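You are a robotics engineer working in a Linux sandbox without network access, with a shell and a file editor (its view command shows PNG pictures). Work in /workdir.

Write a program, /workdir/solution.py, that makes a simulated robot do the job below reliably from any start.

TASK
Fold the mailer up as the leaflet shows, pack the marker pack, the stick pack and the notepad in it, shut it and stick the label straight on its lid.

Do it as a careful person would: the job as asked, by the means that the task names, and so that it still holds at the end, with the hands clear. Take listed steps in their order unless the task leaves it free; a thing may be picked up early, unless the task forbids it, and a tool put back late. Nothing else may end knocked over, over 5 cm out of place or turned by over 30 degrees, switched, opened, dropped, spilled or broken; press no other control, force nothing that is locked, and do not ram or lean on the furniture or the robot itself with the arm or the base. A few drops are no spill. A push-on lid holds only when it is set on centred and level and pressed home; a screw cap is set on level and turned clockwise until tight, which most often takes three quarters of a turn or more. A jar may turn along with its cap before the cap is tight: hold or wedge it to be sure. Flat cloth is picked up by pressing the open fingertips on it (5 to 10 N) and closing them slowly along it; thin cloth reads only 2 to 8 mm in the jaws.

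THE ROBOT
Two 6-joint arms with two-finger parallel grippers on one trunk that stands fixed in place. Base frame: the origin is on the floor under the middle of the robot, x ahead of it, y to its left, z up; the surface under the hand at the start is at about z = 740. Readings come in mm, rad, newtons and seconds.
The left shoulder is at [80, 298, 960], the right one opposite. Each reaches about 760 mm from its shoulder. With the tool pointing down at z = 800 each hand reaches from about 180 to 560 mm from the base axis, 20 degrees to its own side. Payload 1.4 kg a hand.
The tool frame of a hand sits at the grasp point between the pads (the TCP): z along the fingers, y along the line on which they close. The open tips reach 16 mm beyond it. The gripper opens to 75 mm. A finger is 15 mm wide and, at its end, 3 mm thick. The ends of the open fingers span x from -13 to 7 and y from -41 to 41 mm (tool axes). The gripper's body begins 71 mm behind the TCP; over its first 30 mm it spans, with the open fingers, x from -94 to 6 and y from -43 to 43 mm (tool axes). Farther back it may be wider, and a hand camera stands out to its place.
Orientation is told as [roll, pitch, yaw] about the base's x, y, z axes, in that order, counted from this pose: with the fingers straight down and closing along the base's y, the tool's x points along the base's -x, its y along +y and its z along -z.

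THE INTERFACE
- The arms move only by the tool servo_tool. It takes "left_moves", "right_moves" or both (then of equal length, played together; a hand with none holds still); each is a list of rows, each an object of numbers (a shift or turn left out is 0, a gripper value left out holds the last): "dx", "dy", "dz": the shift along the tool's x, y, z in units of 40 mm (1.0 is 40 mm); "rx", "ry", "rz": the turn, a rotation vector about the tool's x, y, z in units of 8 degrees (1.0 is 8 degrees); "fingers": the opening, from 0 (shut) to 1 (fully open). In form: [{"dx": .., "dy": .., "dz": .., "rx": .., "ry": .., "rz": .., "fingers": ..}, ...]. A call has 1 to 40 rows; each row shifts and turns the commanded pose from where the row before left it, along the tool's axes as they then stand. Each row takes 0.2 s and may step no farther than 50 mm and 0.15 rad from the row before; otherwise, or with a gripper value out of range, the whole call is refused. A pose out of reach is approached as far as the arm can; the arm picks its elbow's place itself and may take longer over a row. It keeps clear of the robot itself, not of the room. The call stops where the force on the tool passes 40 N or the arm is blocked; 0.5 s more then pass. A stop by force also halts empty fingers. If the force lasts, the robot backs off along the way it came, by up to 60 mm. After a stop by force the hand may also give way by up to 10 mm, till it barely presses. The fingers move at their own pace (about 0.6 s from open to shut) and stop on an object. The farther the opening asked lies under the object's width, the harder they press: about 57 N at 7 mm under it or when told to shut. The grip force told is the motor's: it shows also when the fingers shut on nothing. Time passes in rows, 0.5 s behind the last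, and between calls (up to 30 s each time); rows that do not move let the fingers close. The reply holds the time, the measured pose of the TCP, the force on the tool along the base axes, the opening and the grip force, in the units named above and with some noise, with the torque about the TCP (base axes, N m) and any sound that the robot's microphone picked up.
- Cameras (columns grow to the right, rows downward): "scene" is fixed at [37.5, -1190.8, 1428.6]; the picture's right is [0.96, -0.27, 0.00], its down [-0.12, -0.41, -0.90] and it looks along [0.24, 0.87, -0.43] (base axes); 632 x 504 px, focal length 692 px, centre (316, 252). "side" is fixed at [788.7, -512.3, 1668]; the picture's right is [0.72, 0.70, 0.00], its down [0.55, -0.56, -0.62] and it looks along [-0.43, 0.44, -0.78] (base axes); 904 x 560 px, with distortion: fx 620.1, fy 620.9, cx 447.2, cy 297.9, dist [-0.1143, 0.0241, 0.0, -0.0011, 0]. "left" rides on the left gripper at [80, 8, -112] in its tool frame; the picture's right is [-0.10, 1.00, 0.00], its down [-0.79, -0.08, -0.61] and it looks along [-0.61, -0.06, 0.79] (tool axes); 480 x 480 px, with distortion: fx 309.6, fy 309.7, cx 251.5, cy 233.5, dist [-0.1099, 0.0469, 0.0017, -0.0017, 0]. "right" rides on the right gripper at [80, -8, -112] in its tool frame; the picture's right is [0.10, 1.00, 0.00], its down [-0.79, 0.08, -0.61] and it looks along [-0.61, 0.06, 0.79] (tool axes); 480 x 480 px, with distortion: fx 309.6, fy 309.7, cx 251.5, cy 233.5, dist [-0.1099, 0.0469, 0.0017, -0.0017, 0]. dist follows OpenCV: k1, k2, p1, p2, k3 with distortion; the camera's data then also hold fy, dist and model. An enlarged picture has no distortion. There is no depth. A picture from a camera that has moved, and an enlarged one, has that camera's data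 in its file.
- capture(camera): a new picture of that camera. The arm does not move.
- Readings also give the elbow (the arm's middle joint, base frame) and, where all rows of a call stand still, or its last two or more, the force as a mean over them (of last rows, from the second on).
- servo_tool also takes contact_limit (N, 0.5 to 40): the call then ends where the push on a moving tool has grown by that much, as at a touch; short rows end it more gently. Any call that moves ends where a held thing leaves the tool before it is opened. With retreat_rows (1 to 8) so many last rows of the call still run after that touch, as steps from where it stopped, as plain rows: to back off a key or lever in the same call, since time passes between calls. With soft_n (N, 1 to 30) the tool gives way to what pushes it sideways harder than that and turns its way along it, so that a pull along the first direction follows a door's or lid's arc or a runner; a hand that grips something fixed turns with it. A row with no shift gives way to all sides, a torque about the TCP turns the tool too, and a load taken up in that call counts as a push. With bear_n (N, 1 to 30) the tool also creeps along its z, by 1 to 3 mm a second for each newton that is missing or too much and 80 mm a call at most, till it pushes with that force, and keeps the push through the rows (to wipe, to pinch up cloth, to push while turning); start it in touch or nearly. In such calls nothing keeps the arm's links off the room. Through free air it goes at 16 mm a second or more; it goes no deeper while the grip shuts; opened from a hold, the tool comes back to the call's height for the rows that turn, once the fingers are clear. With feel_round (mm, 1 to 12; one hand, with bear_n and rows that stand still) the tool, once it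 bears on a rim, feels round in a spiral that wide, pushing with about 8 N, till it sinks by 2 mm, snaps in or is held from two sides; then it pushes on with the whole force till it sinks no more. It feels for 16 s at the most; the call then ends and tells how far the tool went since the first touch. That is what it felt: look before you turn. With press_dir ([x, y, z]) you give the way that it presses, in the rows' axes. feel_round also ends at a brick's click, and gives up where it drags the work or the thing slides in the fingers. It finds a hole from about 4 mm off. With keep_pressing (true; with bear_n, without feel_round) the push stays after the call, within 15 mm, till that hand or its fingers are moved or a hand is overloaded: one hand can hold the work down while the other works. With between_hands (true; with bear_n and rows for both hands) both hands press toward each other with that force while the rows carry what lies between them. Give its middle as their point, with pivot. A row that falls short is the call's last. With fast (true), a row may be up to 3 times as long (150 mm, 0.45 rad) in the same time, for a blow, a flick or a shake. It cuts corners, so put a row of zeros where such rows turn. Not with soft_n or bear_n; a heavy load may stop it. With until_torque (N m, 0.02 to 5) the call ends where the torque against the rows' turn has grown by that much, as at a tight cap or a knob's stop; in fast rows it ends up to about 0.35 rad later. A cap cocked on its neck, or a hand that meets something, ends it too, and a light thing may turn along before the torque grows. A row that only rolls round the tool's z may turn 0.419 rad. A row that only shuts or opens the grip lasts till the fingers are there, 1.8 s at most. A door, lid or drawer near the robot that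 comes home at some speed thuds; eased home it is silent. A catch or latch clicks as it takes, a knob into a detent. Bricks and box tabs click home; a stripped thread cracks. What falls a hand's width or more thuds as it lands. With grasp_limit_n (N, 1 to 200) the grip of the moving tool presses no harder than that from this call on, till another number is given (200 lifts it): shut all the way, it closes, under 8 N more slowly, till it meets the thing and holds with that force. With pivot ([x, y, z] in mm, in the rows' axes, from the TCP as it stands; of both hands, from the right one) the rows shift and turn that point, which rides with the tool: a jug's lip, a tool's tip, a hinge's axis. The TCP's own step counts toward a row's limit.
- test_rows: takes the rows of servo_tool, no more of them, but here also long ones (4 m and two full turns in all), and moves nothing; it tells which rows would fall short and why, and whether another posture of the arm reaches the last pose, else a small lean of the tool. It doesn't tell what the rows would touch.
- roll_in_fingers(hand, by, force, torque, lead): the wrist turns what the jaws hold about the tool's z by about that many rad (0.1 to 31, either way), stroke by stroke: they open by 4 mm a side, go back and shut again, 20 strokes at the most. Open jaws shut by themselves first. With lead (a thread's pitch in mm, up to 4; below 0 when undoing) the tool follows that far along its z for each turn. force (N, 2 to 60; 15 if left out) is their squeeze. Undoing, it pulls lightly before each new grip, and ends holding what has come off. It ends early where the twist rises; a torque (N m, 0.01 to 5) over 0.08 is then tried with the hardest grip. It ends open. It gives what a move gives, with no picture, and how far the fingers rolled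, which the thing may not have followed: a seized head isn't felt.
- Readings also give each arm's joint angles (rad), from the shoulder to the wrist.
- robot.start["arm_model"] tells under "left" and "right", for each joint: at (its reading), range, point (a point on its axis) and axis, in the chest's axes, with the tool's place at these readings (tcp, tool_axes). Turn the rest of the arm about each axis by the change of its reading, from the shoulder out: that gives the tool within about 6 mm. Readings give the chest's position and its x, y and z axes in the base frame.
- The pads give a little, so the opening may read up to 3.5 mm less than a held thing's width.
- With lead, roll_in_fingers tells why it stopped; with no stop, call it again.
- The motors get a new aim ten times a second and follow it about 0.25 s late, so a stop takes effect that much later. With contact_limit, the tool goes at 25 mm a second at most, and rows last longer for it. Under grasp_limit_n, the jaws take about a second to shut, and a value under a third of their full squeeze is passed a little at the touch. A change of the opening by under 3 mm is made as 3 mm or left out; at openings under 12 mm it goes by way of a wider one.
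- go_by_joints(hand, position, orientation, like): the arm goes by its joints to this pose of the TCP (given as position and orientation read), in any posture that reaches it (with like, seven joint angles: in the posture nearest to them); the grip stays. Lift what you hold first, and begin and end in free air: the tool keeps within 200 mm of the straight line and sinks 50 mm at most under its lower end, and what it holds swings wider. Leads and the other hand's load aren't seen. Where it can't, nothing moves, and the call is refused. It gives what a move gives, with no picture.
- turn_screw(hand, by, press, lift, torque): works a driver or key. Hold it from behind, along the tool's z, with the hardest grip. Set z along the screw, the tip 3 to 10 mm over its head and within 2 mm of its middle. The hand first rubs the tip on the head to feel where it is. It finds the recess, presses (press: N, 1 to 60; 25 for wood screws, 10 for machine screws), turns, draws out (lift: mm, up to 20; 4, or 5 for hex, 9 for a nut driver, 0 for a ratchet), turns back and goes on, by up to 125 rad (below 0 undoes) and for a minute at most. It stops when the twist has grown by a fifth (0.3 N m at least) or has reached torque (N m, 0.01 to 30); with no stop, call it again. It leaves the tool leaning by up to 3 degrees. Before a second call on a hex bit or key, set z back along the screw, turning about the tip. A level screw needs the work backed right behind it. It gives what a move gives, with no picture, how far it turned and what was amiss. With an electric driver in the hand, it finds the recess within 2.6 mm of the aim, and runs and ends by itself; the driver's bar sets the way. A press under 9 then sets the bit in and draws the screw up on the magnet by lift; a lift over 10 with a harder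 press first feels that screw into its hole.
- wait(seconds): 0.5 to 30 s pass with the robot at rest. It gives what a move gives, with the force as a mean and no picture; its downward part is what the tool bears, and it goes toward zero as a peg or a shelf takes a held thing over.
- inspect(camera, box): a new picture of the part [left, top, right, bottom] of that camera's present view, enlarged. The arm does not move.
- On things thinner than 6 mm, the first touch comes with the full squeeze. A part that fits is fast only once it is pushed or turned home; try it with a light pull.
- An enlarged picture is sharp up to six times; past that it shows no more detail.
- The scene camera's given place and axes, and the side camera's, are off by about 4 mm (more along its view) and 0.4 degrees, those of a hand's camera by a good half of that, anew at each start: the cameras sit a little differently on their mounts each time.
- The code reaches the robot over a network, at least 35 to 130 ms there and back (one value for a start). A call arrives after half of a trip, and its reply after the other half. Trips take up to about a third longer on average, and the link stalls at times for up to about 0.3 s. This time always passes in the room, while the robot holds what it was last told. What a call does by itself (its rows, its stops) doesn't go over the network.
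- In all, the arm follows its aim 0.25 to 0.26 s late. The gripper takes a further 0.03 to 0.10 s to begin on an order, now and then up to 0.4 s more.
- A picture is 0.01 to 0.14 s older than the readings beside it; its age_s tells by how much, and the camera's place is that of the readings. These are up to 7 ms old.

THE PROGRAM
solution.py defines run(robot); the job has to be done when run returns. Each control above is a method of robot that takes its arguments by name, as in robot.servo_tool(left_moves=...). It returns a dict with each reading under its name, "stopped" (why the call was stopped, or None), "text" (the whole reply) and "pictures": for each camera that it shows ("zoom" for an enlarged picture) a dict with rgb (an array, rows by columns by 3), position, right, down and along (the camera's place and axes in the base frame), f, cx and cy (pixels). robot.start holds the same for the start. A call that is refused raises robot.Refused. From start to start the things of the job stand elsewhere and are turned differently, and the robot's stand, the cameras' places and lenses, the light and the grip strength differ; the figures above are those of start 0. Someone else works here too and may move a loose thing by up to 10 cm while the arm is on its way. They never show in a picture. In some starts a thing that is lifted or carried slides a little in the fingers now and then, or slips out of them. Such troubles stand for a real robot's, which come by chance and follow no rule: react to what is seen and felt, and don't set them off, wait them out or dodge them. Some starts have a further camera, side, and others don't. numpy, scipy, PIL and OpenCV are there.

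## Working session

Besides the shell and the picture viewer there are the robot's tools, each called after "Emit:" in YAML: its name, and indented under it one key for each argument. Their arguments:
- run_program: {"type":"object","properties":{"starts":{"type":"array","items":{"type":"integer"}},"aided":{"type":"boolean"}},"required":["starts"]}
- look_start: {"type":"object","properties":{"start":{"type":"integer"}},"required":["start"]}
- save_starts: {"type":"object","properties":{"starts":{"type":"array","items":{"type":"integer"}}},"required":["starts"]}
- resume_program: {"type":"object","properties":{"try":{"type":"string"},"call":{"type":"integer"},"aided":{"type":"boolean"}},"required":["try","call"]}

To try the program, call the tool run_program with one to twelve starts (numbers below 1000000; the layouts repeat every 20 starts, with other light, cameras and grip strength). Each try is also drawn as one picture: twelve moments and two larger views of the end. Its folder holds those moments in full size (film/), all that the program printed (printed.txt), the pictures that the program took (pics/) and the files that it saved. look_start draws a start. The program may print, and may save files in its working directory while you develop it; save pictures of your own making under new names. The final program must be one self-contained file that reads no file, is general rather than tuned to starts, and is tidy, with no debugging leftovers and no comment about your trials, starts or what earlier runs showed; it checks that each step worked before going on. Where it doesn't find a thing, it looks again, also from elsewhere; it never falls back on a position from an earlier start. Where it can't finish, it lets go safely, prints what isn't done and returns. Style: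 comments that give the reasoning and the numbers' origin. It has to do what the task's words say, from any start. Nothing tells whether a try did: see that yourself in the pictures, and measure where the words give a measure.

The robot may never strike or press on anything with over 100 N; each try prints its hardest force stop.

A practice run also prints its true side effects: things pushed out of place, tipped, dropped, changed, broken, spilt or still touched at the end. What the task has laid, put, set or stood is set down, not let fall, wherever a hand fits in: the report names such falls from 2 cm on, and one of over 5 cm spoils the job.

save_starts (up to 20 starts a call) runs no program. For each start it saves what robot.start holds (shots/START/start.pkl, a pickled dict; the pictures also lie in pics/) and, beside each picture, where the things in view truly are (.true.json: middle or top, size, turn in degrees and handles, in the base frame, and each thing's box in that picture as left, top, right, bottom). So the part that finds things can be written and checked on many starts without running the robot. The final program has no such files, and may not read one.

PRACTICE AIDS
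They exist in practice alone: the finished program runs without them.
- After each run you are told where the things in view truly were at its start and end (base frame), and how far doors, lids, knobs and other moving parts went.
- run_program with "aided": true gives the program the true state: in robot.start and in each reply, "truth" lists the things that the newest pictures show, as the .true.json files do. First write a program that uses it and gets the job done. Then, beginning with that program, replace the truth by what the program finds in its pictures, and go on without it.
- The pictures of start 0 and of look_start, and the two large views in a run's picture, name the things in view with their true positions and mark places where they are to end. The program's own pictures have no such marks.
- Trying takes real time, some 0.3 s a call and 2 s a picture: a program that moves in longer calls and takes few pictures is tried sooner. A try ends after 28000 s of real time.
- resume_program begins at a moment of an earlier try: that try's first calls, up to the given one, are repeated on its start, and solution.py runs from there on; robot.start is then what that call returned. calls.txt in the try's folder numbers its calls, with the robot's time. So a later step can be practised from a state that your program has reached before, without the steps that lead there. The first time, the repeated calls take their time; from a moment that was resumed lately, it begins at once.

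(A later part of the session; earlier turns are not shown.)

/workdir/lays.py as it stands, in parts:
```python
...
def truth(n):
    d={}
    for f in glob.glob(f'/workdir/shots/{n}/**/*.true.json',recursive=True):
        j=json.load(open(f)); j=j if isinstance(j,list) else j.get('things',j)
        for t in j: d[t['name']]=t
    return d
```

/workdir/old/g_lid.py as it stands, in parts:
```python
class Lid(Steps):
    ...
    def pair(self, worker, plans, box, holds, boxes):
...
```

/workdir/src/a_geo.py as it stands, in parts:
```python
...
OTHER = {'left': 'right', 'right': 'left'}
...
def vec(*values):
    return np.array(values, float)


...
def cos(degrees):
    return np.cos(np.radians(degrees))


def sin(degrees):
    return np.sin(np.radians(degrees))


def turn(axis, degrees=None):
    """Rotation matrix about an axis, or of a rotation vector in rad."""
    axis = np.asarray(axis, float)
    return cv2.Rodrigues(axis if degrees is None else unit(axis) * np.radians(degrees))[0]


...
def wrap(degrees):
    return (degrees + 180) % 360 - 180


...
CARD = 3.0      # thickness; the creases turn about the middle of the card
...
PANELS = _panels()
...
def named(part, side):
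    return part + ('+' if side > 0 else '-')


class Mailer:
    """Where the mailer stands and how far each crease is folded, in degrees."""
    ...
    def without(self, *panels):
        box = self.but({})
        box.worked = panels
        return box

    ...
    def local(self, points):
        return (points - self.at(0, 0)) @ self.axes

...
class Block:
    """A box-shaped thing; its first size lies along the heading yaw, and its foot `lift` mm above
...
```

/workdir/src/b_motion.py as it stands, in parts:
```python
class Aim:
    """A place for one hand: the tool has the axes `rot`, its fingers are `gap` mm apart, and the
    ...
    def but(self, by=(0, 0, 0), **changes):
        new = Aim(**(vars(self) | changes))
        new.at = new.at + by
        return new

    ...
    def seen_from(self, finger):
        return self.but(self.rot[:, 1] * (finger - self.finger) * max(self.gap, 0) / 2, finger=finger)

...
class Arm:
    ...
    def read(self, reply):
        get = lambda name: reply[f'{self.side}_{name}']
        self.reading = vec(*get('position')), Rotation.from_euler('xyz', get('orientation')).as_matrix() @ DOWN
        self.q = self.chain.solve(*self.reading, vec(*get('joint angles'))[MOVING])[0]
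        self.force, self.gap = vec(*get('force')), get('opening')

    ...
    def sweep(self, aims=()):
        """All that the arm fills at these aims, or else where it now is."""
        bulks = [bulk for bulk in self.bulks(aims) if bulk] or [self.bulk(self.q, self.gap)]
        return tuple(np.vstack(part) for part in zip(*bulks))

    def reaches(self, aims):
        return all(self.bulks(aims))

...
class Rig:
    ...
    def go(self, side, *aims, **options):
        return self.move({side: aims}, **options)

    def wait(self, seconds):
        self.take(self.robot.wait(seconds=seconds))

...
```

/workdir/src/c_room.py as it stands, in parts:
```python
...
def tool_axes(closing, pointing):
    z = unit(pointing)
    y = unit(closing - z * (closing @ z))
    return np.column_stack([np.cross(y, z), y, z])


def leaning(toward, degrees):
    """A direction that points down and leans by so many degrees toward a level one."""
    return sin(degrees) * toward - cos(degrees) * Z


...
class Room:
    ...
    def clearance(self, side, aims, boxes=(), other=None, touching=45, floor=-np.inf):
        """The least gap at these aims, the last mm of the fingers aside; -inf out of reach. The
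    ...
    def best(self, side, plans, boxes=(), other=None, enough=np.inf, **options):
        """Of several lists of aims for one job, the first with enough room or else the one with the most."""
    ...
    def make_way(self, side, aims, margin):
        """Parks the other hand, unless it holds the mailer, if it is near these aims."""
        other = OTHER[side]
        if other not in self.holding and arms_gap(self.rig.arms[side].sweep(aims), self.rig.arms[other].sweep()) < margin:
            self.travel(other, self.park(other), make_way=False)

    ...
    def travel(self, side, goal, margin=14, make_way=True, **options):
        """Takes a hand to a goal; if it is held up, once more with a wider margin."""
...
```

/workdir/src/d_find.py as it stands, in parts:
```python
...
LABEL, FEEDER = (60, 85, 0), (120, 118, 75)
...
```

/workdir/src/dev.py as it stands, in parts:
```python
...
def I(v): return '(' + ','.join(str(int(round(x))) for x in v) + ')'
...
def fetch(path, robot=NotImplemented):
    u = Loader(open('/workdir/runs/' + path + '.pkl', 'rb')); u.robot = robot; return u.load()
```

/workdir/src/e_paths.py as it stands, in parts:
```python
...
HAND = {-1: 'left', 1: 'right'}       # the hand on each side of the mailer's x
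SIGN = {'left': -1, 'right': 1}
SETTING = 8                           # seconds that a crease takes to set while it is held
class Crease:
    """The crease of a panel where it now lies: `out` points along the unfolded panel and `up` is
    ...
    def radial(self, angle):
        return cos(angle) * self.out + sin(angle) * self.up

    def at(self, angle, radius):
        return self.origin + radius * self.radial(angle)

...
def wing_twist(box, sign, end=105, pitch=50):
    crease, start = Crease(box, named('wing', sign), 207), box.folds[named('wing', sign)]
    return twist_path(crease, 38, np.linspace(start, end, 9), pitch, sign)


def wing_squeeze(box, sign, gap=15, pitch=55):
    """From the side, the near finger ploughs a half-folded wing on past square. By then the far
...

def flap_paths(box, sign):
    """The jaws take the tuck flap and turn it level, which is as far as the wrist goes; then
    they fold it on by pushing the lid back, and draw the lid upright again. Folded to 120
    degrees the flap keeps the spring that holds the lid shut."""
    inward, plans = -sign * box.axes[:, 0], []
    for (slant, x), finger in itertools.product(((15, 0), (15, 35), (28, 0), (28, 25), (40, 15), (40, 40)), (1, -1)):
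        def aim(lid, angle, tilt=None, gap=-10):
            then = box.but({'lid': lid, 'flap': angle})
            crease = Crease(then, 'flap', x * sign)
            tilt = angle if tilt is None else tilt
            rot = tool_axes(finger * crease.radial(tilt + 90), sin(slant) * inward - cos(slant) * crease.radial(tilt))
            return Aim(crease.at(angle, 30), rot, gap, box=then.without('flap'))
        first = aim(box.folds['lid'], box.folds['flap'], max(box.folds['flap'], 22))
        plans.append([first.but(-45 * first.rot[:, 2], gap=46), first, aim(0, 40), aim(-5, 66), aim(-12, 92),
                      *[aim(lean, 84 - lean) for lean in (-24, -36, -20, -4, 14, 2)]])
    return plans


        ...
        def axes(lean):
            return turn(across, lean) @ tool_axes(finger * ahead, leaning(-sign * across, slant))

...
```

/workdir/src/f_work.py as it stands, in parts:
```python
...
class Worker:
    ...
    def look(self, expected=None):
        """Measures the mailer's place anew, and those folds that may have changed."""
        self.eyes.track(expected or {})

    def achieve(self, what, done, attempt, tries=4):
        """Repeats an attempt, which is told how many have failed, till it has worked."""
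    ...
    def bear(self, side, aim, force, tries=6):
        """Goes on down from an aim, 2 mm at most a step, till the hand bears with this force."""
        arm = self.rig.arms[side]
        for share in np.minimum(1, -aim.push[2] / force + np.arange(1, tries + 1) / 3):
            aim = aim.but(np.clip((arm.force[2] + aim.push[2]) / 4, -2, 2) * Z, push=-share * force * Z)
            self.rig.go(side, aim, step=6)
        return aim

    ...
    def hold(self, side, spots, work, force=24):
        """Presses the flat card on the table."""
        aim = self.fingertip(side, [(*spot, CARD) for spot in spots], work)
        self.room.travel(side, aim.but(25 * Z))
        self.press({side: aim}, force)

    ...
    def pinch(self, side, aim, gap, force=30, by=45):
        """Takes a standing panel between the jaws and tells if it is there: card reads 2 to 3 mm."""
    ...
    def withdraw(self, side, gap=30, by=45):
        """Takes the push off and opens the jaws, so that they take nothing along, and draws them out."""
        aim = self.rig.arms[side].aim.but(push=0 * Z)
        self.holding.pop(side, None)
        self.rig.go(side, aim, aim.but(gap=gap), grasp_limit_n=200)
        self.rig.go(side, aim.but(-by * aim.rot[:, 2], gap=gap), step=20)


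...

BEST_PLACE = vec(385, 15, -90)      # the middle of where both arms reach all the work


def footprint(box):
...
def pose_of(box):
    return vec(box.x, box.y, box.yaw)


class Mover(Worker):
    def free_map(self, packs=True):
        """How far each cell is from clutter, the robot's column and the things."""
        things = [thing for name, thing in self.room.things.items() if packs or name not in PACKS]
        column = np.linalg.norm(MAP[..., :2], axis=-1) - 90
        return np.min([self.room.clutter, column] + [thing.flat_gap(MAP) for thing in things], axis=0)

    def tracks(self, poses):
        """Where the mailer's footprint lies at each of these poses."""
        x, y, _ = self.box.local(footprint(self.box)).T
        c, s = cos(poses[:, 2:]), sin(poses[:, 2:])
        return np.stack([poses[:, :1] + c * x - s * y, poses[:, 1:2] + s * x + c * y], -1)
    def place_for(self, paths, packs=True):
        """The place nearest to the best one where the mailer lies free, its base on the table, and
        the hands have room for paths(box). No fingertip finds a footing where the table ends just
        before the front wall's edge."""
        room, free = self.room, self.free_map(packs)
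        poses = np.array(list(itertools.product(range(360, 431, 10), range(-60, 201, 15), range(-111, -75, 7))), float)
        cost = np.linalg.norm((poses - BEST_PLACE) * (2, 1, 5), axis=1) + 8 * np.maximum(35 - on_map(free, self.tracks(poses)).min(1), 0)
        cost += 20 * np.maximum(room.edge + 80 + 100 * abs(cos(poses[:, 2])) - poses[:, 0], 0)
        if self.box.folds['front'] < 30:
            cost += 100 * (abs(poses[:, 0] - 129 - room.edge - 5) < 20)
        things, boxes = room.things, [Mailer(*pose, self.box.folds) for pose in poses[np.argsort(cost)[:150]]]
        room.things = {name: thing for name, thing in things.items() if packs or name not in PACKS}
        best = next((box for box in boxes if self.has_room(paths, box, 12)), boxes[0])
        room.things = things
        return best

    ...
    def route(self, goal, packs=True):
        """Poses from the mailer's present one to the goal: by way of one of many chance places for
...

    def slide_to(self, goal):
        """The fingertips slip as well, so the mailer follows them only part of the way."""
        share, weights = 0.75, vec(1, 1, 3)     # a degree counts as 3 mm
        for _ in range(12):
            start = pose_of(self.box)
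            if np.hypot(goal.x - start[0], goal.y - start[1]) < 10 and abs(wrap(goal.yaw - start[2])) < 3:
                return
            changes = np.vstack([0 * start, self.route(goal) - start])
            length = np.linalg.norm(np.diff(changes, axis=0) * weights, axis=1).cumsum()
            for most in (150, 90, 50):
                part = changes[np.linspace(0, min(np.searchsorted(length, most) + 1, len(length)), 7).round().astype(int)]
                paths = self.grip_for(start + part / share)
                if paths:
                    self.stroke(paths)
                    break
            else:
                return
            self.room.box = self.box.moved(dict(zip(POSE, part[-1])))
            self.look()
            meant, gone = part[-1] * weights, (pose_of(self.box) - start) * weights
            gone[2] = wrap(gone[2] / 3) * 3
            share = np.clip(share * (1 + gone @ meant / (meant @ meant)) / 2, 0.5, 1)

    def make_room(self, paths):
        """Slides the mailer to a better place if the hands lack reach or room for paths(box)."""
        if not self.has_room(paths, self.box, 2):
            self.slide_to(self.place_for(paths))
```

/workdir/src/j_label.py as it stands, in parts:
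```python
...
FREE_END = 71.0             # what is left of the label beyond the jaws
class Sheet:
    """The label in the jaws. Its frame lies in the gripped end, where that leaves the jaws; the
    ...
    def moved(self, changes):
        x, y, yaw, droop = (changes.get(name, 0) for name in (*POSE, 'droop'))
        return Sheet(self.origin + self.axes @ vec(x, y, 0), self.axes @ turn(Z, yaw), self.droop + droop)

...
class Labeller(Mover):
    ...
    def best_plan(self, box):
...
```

```bash
cd /workdir && cat lays.py | head -30; cat > k2.py <<'E'
exec(open('vis.py').read())
from lays import truth
rig,room,eyes,spy=fetch('091_start2/cp_w+')
shutf={k:90 for k in PANELS if k!='base'}; room.clutter[:]=1000
L=Labeller(rig,room,eyes)
for n in range(20):
    t=truth(n); lab,fd=t['label'],t['label feeder']
    label=Block(*lab['centre'][:2],lab['yaw'],LABEL,75)
    if label.local(vec(*fd['centre']))[1]<0: label=label.moved({'yaw':180})
    eyes.label=label; room.things={'feeder':Block(*label.at(0,28.5)[:2],label.yaw,(120,142,77))}
    out=[]
    for x,y in ((440,10),(410,0),(440,60),(440,-40)):
        gap,plan=L.best_plan(Mailer(x,y,-90,shutf))
        out.append(f"{gap:4.0f} "+(f"way{plan[2]:2d} z{I(plan[1].rot[:,2]*10)}" if plan else ''))
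    print(n,I((label.x,label.y,wrap(label.yaw))),' | '.join(out))
E
time python3 k2.py
```

```text
import json,glob
def truth(n):
    d={}
    for f in glob.glob(f'/workdir/shots/{n}/**/*.true.json',recursive=True):
        j=json.load(open(f)); j=j if isinstance(j,list) else j.get('things',j)
        for t in j: d[t['name']]=t
    return dTraceback (most recent call last):
  File "/workdir/k2.py", line 7, in <module>
    t=truth(n); lab,fd=t['label'],t['label feeder']
                                  ~^^^^^^^^^^^^^^^^
KeyError: 'label feeder'

real	0m0.365s
user	0m0.521s
sys	0m0.044s
```

```bash
cd /workdir && python3 - <<'E'
s=open('k2.py').read()
s=s.replace("t=truth(n); lab,fd=t['label'],t['label feeder']\n    label=Block(*lab['centre'][:2],lab['yaw'],LABEL,75)\n    if label.local(vec(*fd['centre']))[1]<0: label=label.moved({'yaw':180})","t=truth(n); lab=t.get('label')\n    if not lab: print(n,'none'); continue\n    label=Block(*lab['centre'][:2],lab['yaw'],LABEL,75)\n    if 'label feeder' in t and label.local(vec(*t['label feeder']['centre']))[1]<0: print('flip')")
open('k2.py','w').write(s)
E
time python3 k2.py
```

```text
0 (359,-420,-77)  -11 way 1 z(7,6,-3) |  -96 way 1 z(7,6,-3) |   -2 way 1 z(7,6,-3) |  -28 way 1 z(7,6,-3)
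1 (256,-389,-79)  -60 way 1 z(8,6,-3) |  -96 way 1 z(8,6,-3) |  -60 way 1 z(8,6,-3) |  -60 way 1 z(8,6,-3)
2 (478,-359,-59)  -11 way 1 z(5,8,-3) |  -47 way 1 z(9,0,-5) |   -2 way 1 z(5,8,-3) |  -28 way 1 z(5,8,-3)
3 (405,-472,-52) -inf  | -inf  | -inf  | -inf 
4 (385,-205,-102)   -1 way 1 z(7,-6,-5) |   -1 way 1 z(7,-6,-5) |  -32 way 1 z(4,9,-1) |   -1 way 1 z(7,-6,-5)
5 (489,-236,-95)    9 way 1 z(8,-1,-5) |   -2 way 1 z(7,-5,-5) |   12 way 1 z(8,-1,-5) |   -5 way 1 z(7,-5,-5)
6 (268,-364,-70)  -45 way 1 z(7,7,-3) |  -96 way 1 z(7,7,-3) |  -45 way 1 z(7,7,-3) |  -45 way 1 z(7,7,-3)
7 (395,-347,-77)  -11 way 1 z(7,6,-3) |  -96 way 1 z(7,6,-3) |   -2 way 1 z(7,6,-5) |  -28 way 1 z(7,6,-3)
8 (398,-379,-84)  -11 way 1 z(8,5,-3) |  -10 way 1 z(5,8,-3) |   -2 way 1 z(8,5,-3) |  -10 way 1 z(5,8,-3)
9 (458,-408,-78)    5 way 1 z(8,2,-5) |  -46 way 1 z(8,-3,-5) |    5 way 1 z(8,2,-5) |   -7 way 1 z(8,2,-5)
10 (529,-198,-88)    9 way 1 z(9,0,-3) |   -5 way 1 z(8,-4,-5) |   12 way 1 z(9,0,-3) |   -5 way 1 z(8,-4,-5)
11 (284,-310,-97) -150 way 1 z(7,7,-2) | -150 way 1 z(7,7,-2) | -150 way 1 z(7,7,-2) | -150 way 1 z(7,7,-2)
12 (352,-286,-63)  -29 way 1 z(5,7,-5) |  -96 way 1 z(6,8,-3) |  -29 way 1 z(5,7,-5) |  -29 way 1 z(5,7,-5)
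13 (515,-412,-113)    9 way 1 z(9,-4,-3) |   -1 way 1 z(6,-7,-3) |   12 way 1 z(9,-4,-3) |   -1 way 1 z(6,-7,-3)
14 (639,-242,-122)    9 way 1 z(8,-5,-3) |  -10 way 1 z(9,3,-2) |   12 way 1 z(8,-5,-3) |   -7 way 1 z(8,-5,-3)
15 (581,-488,-82)    9 way 1 z(9,1,-3) |   -1 way 1 z(9,-3,-3) |   12 way 1 z(9,1,-3) |   -1 way 1 z(9,-3,-3)
16 (419,-369,-82)  -11 way 1 z(8,5,-3) |  -10 way 1 z(4,8,-3) |   -2 way 1 z(8,5,-3) |  -10 way 1 z(4,8,-3)
17 (289,-285,-99) -150 way 1 z(7,7,-2) | -150 way 1 z(7,7,-2) | -150 way 1 z(7,7,-2) | -150 way 1 z(7,7,-2)
18 (462,-426,-115)    9 way 1 z(8,-4,-5) |   -1 way 1 z(6,-7,-3) |   12 way 1 z(8,-4,-5) |   -1 way 1 z(6,-7,-3)
19 (503,-336,-74)    9 way 1 z(8,2,-5) |   -1 way 1 z(9,-2,-3) |   12 way 1 z(8,2,-5) |   -1 way 1 z(9,-2,-3)
real	0m55.308s
user	0m55.453s
sys	0m0.044s
```

```bash
cd /workdir && cat > k2.py <<'E'
exec(open('vis.py').read())
from lays import truth
rig,room,eyes,spy=fetch('091_start2/cp_w+')
room.clutter[:]=1000; room.box=None
for n in (0,1,3,4,6,11,12,17,14,15):
    lab=truth(n)['label']; label=Block(*lab['centre'][:2],lab['yaw'],LABEL,75)
    room.things={'feeder':Block(*label.at(0,40.5)[:2],label.yaw,(120,118,77))}
    print(n,I((label.x,label.y,wrap(label.yaw))))
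    for side in OTHER:
      for finger in (1,-1):
        out=[]
        for swing in range(-90,91,15):
            ok=[]
            for tilt in (0,10,20,32,45,60):
                sheet = Sheet(label.at(0, LABEL[1] / 2 - FREE_END, FEEDER[2]), label.axes @ turn(X, -tilt))
                grip = Aim(sheet.origin + sheet.axes @ vec(14 * sin(swing), -7 * abs(sin(swing)), 0),
                       tool_axes(finger * sheet.axes[:, 2], sheet.axes @ vec(-sin(swing), cos(swing), 0)), 22)
                c=room.clearance(side,[grip,grip.but(-30*grip.rot[:,2]),grip.but(60*Z)],floor=0)
                if c>3: ok.append(tilt)
            if ok: out.append(f'{swing}:{ok[0]}-{ok[-1]}')
        if out: print('    ',side,finger,' '.join(out))
E
time python3 k2.py
```

```text
0 (359,-420,-77)
     right 1 -75:60-60 -45:60-60 -30:60-60 -15:45-60 0:45-60 15:10-60 30:20-60
     right -1 -60:60-60 -45:60-60 -30:60-60 -15:60-60
1 (256,-389,-79)
     right 1 45:45-60
3 (405,-472,-52)
     right 1 -45:45-60 -30:10-60 -15:10-60 0:10-60 15:45-45
4 (385,-205,-102)
     left 1 -90:32-32 -75:20-60 -60:20-60 -45:45-60 -30:45-60 -15:45-60 0:45-45
     left -1 -60:10-32 -45:10-32 -30:32-32
     right 1 15:60-60 30:60-60 45:60-60 60:45-60
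     right -1 -45:45-45 -30:20-60 -15:32-60 0:45-60 15:45-60 30:60-60 45:60-60 60:60-60
6 (268,-364,-70)
     right 1 30:20-20 45:60-60
11 (284,-310,-97)
     right -1 -60:60-60 -45:60-60 -30:60-60
12 (352,-286,-63)
     left 1 -45:60-60
     right 1 -45:60-60 -30:60-60 -15:60-60 0:60-60 15:45-60 30:32-60 45:32-60
     right -1 -15:60-60 0:60-60
17 (289,-285,-99)
     left 1 -90:32-32 -75:60-60
     right -1 -60:60-60 -45:60-60 -30:60-60 -15:60-60
14 (639,-242,-122)
     right 1 -15:0-0 0:0-20 15:10-32 30:10-45 45:10-45 60:0-45
     right -1 -15:10-32 0:0-45 15:0-60 30:10-60 45:10-60 60:10-60 75:10-60 90:0-32
15 (581,-488,-82)
     right 1 -75:10-60 -60:10-60 -45:20-60 -30:10-60 -15:10-60 0:0-60 15:0-60 30:10-32
     right -1 -60:0-60 -45:10-60 -30:10-60 -15:10-60 0:10-60 15:10-20 30:0-0
real	0m20.926s
user	0m21.066s
sys	0m0.036s
```

```bash
cd /workdir && cat > k2.py <<'E'
exec(open('vis.py').read())
from lays import truth
rig,room,eyes,spy=fetch('091_start2/cp_w+')
room.clutter[:]=1000; room.box=None
def grip_of(sheet,swing,finger):
    return Aim(sheet.origin + sheet.axes @ vec(14 * sin(swing), -7 * abs(sin(swing)), 0), tool_axes(finger * sheet.axes[:, 2], sheet.axes @ vec(-sin(swing), cos(swing), 0)), 22)
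T=(20,30,40,50,60,70,80)
print('PICK, per swing -30..30 tilts',T)
for n in range(20):
    lab=truth(n)['label']; label=Block(*lab['centre'][:2],lab['yaw'],LABEL,75)
    room.things={'feeder':Block(*label.at(0,40.5)[:2],label.yaw,(120,118,77))}
    out=[]
    for finger in (1,-1):
        for swing in (-30,-15,0,15,30):
            s=''
            for tilt in T:
                grip=grip_of(Sheet(label.at(0, LABEL[1] / 2 - FREE_END, FEEDER[2]), label.axes @ turn(X, -tilt)),swing,finger)
                low=grip.seen_from(-finger).but(gap=60)
                c=room.clearance('right',[grip,low.but(at=label.at(0,-38,55)),grip.but(60*Z)],floor=0)
                s+='#' if c>3 else '.' if c==-np.inf else 'x'
            out.append(s)
        out.append('|')
    print('%2d'%n,I((label.x,label.y,wrap(label.yaw))).ljust(16),' '.join(out))
room.things={}
shutf={k:90 for k in PANELS if k!='base'}
print('LAY tilts 20,30,40,50,60')
for pose in ((400,10,-90),(440,10,-90),(440,50,-90),(440,-30,-90),(425,30,-75),(445,30,-75),(445,30,-105)):
    box=Mailer(*pose,shutf); out=[]
    for finger in (1,-1):
        for swing in (-30,-15,0,15,30):
            s=''
            for tilt in (20,30,40,50,60):
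                axes=box.axes@turn(X,-tilt)
                at=lambda a,r=0: grip_of(Sheet(box.at(20,42.5-70*cos(a),66+r+71*sin(a)),axes),swing,finger)
                c=room.clearance('right',[at(tilt+7,25),at(8),at(8).but(-35*box.axes[:,1])],[box],floor=0)
                s+='#' if c>3 else '.' if c==-np.inf else 'x'
            out.append(s)
        out.append('|')
    print(str(pose).ljust(18),' '.join(out))
E
time python3 k2.py
```

```text
PICK, per swing -30..30 tilts (20, 30, 40, 50, 60, 70, 80)
 0 (359,-420,-77)   ...#### xx##### x###### ####### ######x | ...x##x ...x### ....... ....... ....... |
 1 (256,-389,-79)   .....xx ....xxx xxxxxx# xxxxxx# xxxxx#x | .....xx .....xx ....... ....... ....... |
 2 (478,-359,-59)   ####### ####### ####### ####### ####... | .####.. x#..... ....... ....... ....... |
 3 (405,-472,-52)   ####### ####### ####### ...#... ....... | ....... ....... ....... ....... ....... |
 4 (385,-205,-102)  ....... ....... ......# ..x#### ..xx##x | ######x x###### xx##### .xx#### ..x#### |
 5 (489,-236,-95)   #...... ####### ####### ####### ######x | ######x ####### ####### ####### ####### |
 6 (268,-364,-70)   .....xx ...xxxx xxxxxx# xxxxxx# xxxxx#x | ......x .....xx ....... ....... ....... |
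 7 (395,-347,-77)   ..x#### .xx#### xx##### ####### ######x | .xx###x ..x#### ..x#### x...... ....... |
 8 (398,-379,-84)   ..x#### .xx#### xx##### ####### ######x | .xx###x .xx#### .xx#### xx...## ....... |
 9 (458,-408,-78)   .x##### x###### ####### ####### ######x | .#####x .###### x###### ....... ....... |
10 (529,-198,-88)   ####### ####### ####### ####### ######x | ######x ####### ####### ####### ####### |
11 (284,-310,-97)   ....... ....x## ....x## ....x## xxxxx#x | xxxx##x ..xxx## ....x## ....x## ....x## |
12 (352,-286,-63)   ...#### ..x#### xx##### xx##### x#####x | ...x##x ...x### ...#### ....... ....... |
13 (515,-412,-113)  ####### ####### ####### ####### ######x | ######x ####### ####### ####### ####### |
14 (639,-242,-122)  ....... ....... #...... ##..... ###.... | ....... ##..... ####... ######. ####### |
15 (581,-488,-82)   ####### ####### ######. #####.. ##x.... | ######x ####### ####### #...... ....... |
16 (419,-369,-82)   .xx#### .x##### xx##### ####### ######x | .x####x .xx#### .x##### xx#..## ....... |
17 (289,-285,-99)   ....... .....## ....x## ....x## ...xx#x | xxxx##x xxxx### ...xx## ....x## ....x## |
18 (462,-426,-115)  ###.### ####### x###### x###### ######x | ######x ####### ####### x###### .###### |
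19 (503,-336,-74)   ####### ####### ####### ####### ######x | ######x ####### ####### ###...# ....... |
LAY tilts 20,30,40,50,60
(400, 10, -90)     ..... ..... ..... xx... xxx.. | xxx.. xx### xx### xxx## xxx## |
(440, 10, -90)     ..... ..... x.... xx... xxxx. | xx... xx### xx### xx### xx### |
(440, 50, -90)     ..... ..... ..... x.... xxx.. | ..... xx##. x#### xx### xx### |
(440, -30, -90)    ..... ..... x.... xx#.. xxxx# | xxxx. xx### xx### xx### xx### |
(425, 30, -75)     ..... x.... xx### xx### xxxx# | xxxx. xx### xx### xx### xx### |
(445, 30, -75)     ..... x.... x#### xx### xxxx# | xxxx. xx### xx### xx### xx### |
(445, 30, -105)    ..... ..... ..... ..... x.... | ..... xx... ##### x#### xx### |
real	0m9.475s
user	0m9.602s
sys	0m0.059s
```

```bash
cd /workdir
python3 - <<'E'
s=open('src/f_work.py').read()
s=s.replace('''BEST_PLACE = vec(385, 15, -90)      # the middle of where both arms reach all the work

''','')
s=s.replace('''class Mover(Worker):
    def free_map''','''class Mover(Worker):
    best_place = vec(385, 15, -90)      # the middle of where both arms reach all the work

    def free_map''')
s=s.replace('''        poses = np.array(list(itertools.product(range(360, 431, 10), range(-60, 201, 15), range(-111, -75, 7))), float)
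        cost = np.linalg.norm((poses - BEST_PLACE) * (2, 1, 5), axis=1)''','''        poses = self.best_place + np.array(list(itertools.product(range(-25, 46, 10), range(-75, 186, 15), range(-21, 15, 7))))
        cost = np.linalg.norm((poses - self.best_place) * (2, 1, 5), axis=1)''')
s=s.replace('''    def slide_to(self, goal):
        """The fingertips slip''','''    def lies_at(self, goal):
        return np.hypot(goal.x - self.box.x, goal.y - self.box.y) < 10 and abs(wrap(goal.yaw - self.box.yaw)) < 3

    def slide_to(self, goal):
        """The fingertips slip''')
s=s.replace('''            start = pose_of(self.box)
            if np.hypot(goal.x - start[0], goal.y - start[1]) < 10 and abs(wrap(goal.yaw - start[2])) < 3:
                return
''','''            if self.lies_at(goal):
                return
            start = pose_of(self.box)
''')
open('src/f_work.py','w').write(s)
E
cat > src/i_lid.py <<'E'


# ------------------------------------------------------------ shutting the lid

def wall_grips(box, side):
    """A hand reaches in over its own side and pinches the front wall."""
    across, ahead, _ = box.axes.T
    return [Aim(box.at(SIGN[side] * x, -64.5, 47), tool_axes(finger * ahead, leaning(-SIGN[side] * across, pitch)), 26, box=box.without('front'))
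            for x, pitch in ((62, 35), (46, 48), (40, 15)) for finger in (1, -1)]


class Closer(Mover):
    best_place = vec(410, 15, -90)

    def slide_to(self, goal):
        """The full tray is led by its front wall, borne up a little so that it slides easily."""
        for _ in range(4):
            if self.lies_at(goal):
                return
            boxes = [Mailer(*pose, self.box.folds) for pose in np.vstack([pose_of(self.box), self.route(goal)])[::6]]
            ways = {side: self.room.best(side, list(zip(*[wall_grips(box, side) for box in boxes])), enough=8) for side in OTHER}
            side = max(ways, key=lambda side: ways[side][1])
            path = [aim.but(gap=-10) for aim in ways[side][0]]
            self.room.make_way(side, path, 30)
            if self.pinch(side, path[0], 26, 40):
                self.rig.go(side, *[aim.but(3 * Z) for aim in path], path[-1], step=12, degrees=3)
                self.room.box = boxes[-1]
            self.withdraw(side, 26)
            self.look()

    def clamp(self, worker, plans, box):
        """The idle hand presses the tray on the table by its front wall, where that leaves the most room
        for one of the worker's plans. Tells whether it holds."""
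        side, found = OTHER[worker], []
        for plan in plans:
            own = self.room.clearance(worker, plan, [box])
            (hold,), room = self.room.best(side, [[grip] for grip in wall_grips(self.box, side)], other=self.rig.arms[worker].sweep(plan), enough=7)
            found.append((min(own, room, 7), hold.but(gap=-10)))
        aim = max(found, key=lambda pair: pair[0])[1]
        if self.pinch(side, aim, 26, 40):
            self.holding[side] = self.bear(side, aim, 12, 3)
        else:
            self.withdraw(side, 26)
        self.look({'lid': self.box.folds['lid']})
        return side in self.holding

    def beside_holder(self, side, plans, box, count=None):
        """The plan whose first aims have the most room."""
        other = self.rig.arms[OTHER[side]].sweep([self.holding[OTHER[side]]])
        return max(plans, key=lambda plan: (self.rig.arms[side].reaches(plan), min(self.room.clearance(side, plan[:count], [box], other), 15)))

    def wing(self, sign):
        rig, side, name = self.rig, HAND[sign], named('wing', sign)
        paths = lambda box: wing_twist(box, sign) + wing_squeeze(box, sign)[:-1]

        def attempt(failed):
            self.make_room(lambda box: {side: paths(box)})
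            if not self.clamp(side, [paths(self.box)], self.box.without(name)):
                return
            if self.box.folds[name] < 40:
                path = wing_twist(self.box, sign)
                if self.pinch(side, path[0], 36, 30):
                    rig.go(side, *path[1:], step=20)
                    rig.wait(4)
                    rig.go(side, *path[-2:-5:-1], step=20)
                self.withdraw(side)
                self.look({name: 58, 'lid': self.box.folds['lid']})
            if self.box.folds[name] >= 40:
                path = wing_squeeze(self.box, sign, max(15 - 3 * failed, 10))
                self.room.travel(side, path[0])
                for aim in path[1:]:
                    rig.go(side, aim, step=12)
                rig.wait(SETTING)
                rig.go(side, *[aim.but(push=0 * Z) for aim in path[-2:-5:-1] + [path[-4].but(-70 * path[0].rot[:, 2])]], step=20)
                self.room.box = self.box.but({name: 92})
            self.withdraw(OTHER[side], 26)
            self.look({own: self.box.folds[own] for own in (name, 'lid')})

        self.achieve('fold a wing of the lid in', lambda: self.box.folds[name] > 81, attempt)


class Shutter(Closer):
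    """Works farther out and turned toward the right shoulder, as that hand has to lie nearly level
    between the mailer and the chest."""

    best_place = vec(445, 30, -76)
    side = 'right'

    def fold_flap(self):
        rig, side = self.rig, self.side
        path = self.beside_holder(side, flap_paths(self.box), self.box)
        if self.pinch(side, path[1], 46, 40):
            rig.go(side, *path[2:7], step=12, degrees=5)
            rig.wait(2)
            rig.go(side, *path[7:10], step=12)
            rig.wait(4)
            rig.go(side, path[10], step=12)
        self.withdraw(side, 46, 45)
        self.look({'flap': 65, 'lid': 2})

    def shut(self):
        rig, side = self.rig, self.side
        path = self.beside_holder(side, shut_paths(self.box), self.box.without('flap', 'lid'), 4)
        self.room.travel(side, path[0])
        for aim in path[1:4]:
            rig.go(side, aim, step=12)
        self.withdraw(OTHER[side], 26, 70)
        for aim in path[4:-1]:
            rig.go(side, aim, step=12)
        rig.go(side, path[-1], step=8)
        self.bear(side, path[-1], 15, 4)
        rig.wait(SETTING)
        rig.go(side, path[-1].but(10 * Z, push=0 * Z), path[-1].but(90 * Z, push=0 * Z), step=15)
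        self.look({'lid': 90, 'flap': 90})

    def tuck_in(self, later):
        """later(box) gives aims that must have room at the shut mailer."""
        def attempt(failed):
            if self.clamp(self.side, flap_paths(self.box), self.box):
                if self.box.folds['flap'] < 45:
                    self.fold_flap()
                if self.box.folds['flap'] >= 45:
                    self.shut()
                else:
                    self.withdraw(OTHER[self.side], 26)

        self.make_room(lambda box: {self.side: flap_paths(box)[0] + shut_paths(box)[0] + later(box)})
        self.achieve('shut the lid', lambda: self.box.folds['lid'] > 86, attempt, 1)
E
python3 - <<'E'
s=open('/workdir/src/e_paths.py').read()
a=s.index('def flap_paths'); 
s=s[:a]+'''def flap_paths(box):
    """The right jaws take the tuck flap and turn it level, which is as far as the wrist goes; then
    they fold it on by pushing the lid back, and draw the lid upright again. Folded to 120
    degrees the flap keeps the spring that holds the lid shut."""
    plans = []
    for slant, x in ((15, 0), (15, 35), (28, 25), (40, 40)):
        def aim(lid, angle, tilt=None, gap=-10):
            then = box.but({'lid': lid, 'flap': angle})
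            crease = Crease(then, 'flap', x)
            tilt = angle if tilt is None else tilt
            rot = tool_axes(crease.radial(tilt + 90), -sin(slant) * box.axes[:, 0] - cos(slant) * crease.radial(tilt))
            return Aim(crease.at(angle, 30), rot, gap, box=then.without('flap'))
        first = aim(box.folds['lid'], box.folds['flap'], max(box.folds['flap'], 22))
        plans.append([first.but(-45 * first.rot[:, 2], gap=46), first, aim(0, 40), aim(-5, 66), aim(-12, 92),
                      *[aim(lean, 84 - lean) for lean in (-24, -36, -20, -4, 14, 2)]])
    return plans


def shut_paths(box, gap=46):
    """The right jaws straddle the ridge between lid and flap: the far fingertip pushes the lid down
    while the near one keeps the flap turned in past the 103 degrees at which it clears the
    front wall. Once the flap is in, the near finger swings out and the far one goes on alone."""
    (across, ahead, _), plans = box.axes.T, []
    for slant, x in ((15, 10), (30, 20), (42, 20)):
        def axes(lean):
            return turn(across, lean) @ tool_axes(-ahead, leaning(-across, slant))

        def aim(lid, lean, flap=112):
            crease = Crease(box.but({'lid': lid}), 'flap', x)
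            near = crease.at(flap, (gap * cos(lid - lean) - CARD) / sin(flap)) + CARD / 2 * crease.radial(flap - 90)
            return Aim(near, axes(lean), gap, 1, -2.5 * sin(lid) * Z).seen_from(-1)

        ridge = Crease(box, 'flap', x).origin
        path = [Aim(ridge + 11 * ahead + rise * Z, axes(lean), gap, -1) for rise, lean in ((45, 16), (15, 12), (-3, 8))]
        path += [aim(*state) for state in ((17, 5), (31, 9), (45, 20), (58, 33), (66, 40), (72, 38))]
        path += [Aim(box.at(x, y, z), axes(lean), opening, -1, -5 * Z - 1.5 * ahead)
                 for y, z, lean, opening in ((-22, 87, 18, gap), (-26, 78, 8, 64), (-28, 68, 5, 68))]
        plans.append(path)
    return plans
'''
open('/workdir/src/e_paths.py','w').write(s)
E
sed -n 1,20p runs/079_start19/log.txt | cut -c1-200; sed -n 1,12p runs/076_start19/log.txt | cut -c1-200
```

```text
room 13.462475856467776 [ 0.4 -0.4 -0.9] [-0.9 -0.1 -0.4]
#419  l(21,5,95) e(1,-1,-1) F(-2,-4,0) o0    > at=(394,40,-82,0) front=89 back=91 lid=91 flap=88 frontE+=90 backE+=90 outer+=90 top+=91 inner+=89 wing+=93 frontE-=90 backE-=90 outer-=90 top-=86 inner-
#420  l(22,2,68) e(2,-4,5) F(0,6,14) o0    > 
#421  l(21,3,67) e(1,-3,1) F(-3,-4,12) o0    > 
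#422  l(21,3,67) e(1,-3,1) F(-3,-4,11) o0    > 
#423 snap > 
label [22.3  0.9 73. ] 1.0 4 [805.0, 821.0] [ 20.6 -27.9  70.7]
#424  r(23,-28,69) e(3,-2,-3) F(0,0,-2) o14  IK7  > flap=89
#425 snap > 
label [22.2 -0.1 72. ] 1.0 3 [805.0, 819.0] [ 22.6 -24.8  75. ]
#426  r(24,-38,67) e(4,-4,-6) F(-1,2,-2) o14  IK10  > 
#427 snap > 
label [22.1 -1.1 70. ] 1.0 3 [805.0, 814.0] [ 23.9 -34.7  72.8]
#428  r(23,-47,69) e(3,-5,-5) F(0,1,-4) o14  IK14  > 
#429 snap > 
label [22.1 -1.1 67. ] 1.0 3 [805.0, 809.0] [ 22.4 -43.5  74.7]
#430  r(23,-61,69) e(4,-5,-6) F(-1,1,-1) o14  IK22  > 
#431 snap > 
label [22.1 -1.1 67. ] 1.0 3 [805.0, 809.0] [ 22.6 -57.8  75.2]
#432  r(24,-77,70) e(4,-5,-7) F(-2,2,-2) o14  IK31  > 
#393  r(392,32,80) e(0,2,5) F(3,-2,2) o0    > at=(393,40,-82,0) front=89 back=91 lid=91 flap=88 frontE+=90 backE+=90 outer+=90 top+=91 inner+=89 wing+=93 frontE-=90 backE-=90 outer-=90 top-=86 inner-=
#395 snap > 
[507.0, -335.0, 820.0] -74.0 0 [60.0, 85.0, 0.0] [815.0, 825.0] [ 479.3 -343.2  819.7]
#396  r(392,25,84) e(0,0,-1) F(-1,1,-4) o0    > 
#397 snap > 
[499.0, -334.0, 821.0] -74.0 4 [60.0, 85.0, 0.0] [815.0, 828.0] [ 471.9 -344.4  823.8]
#398  r(393,9,103) e(-1,-1,-2) F(-1,2,-4) o0    > 
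#399 snap > 
[482.0, -338.0, 831.0] -73.0 22 [60.0, 85.0, 0.0] [815.0, 848.0] [ 456.4 -348.4  843. ]
#400  r(394,0,143) e(-1,0,-2) F(1,4,-3) o0    > 
#401 snap > 
[472.0, -341.0, 869.0] -73.0 27 [60.0, 85.0, 0.0] [850.0, 888.0] [ 447.7 -350.4  883.5]
```

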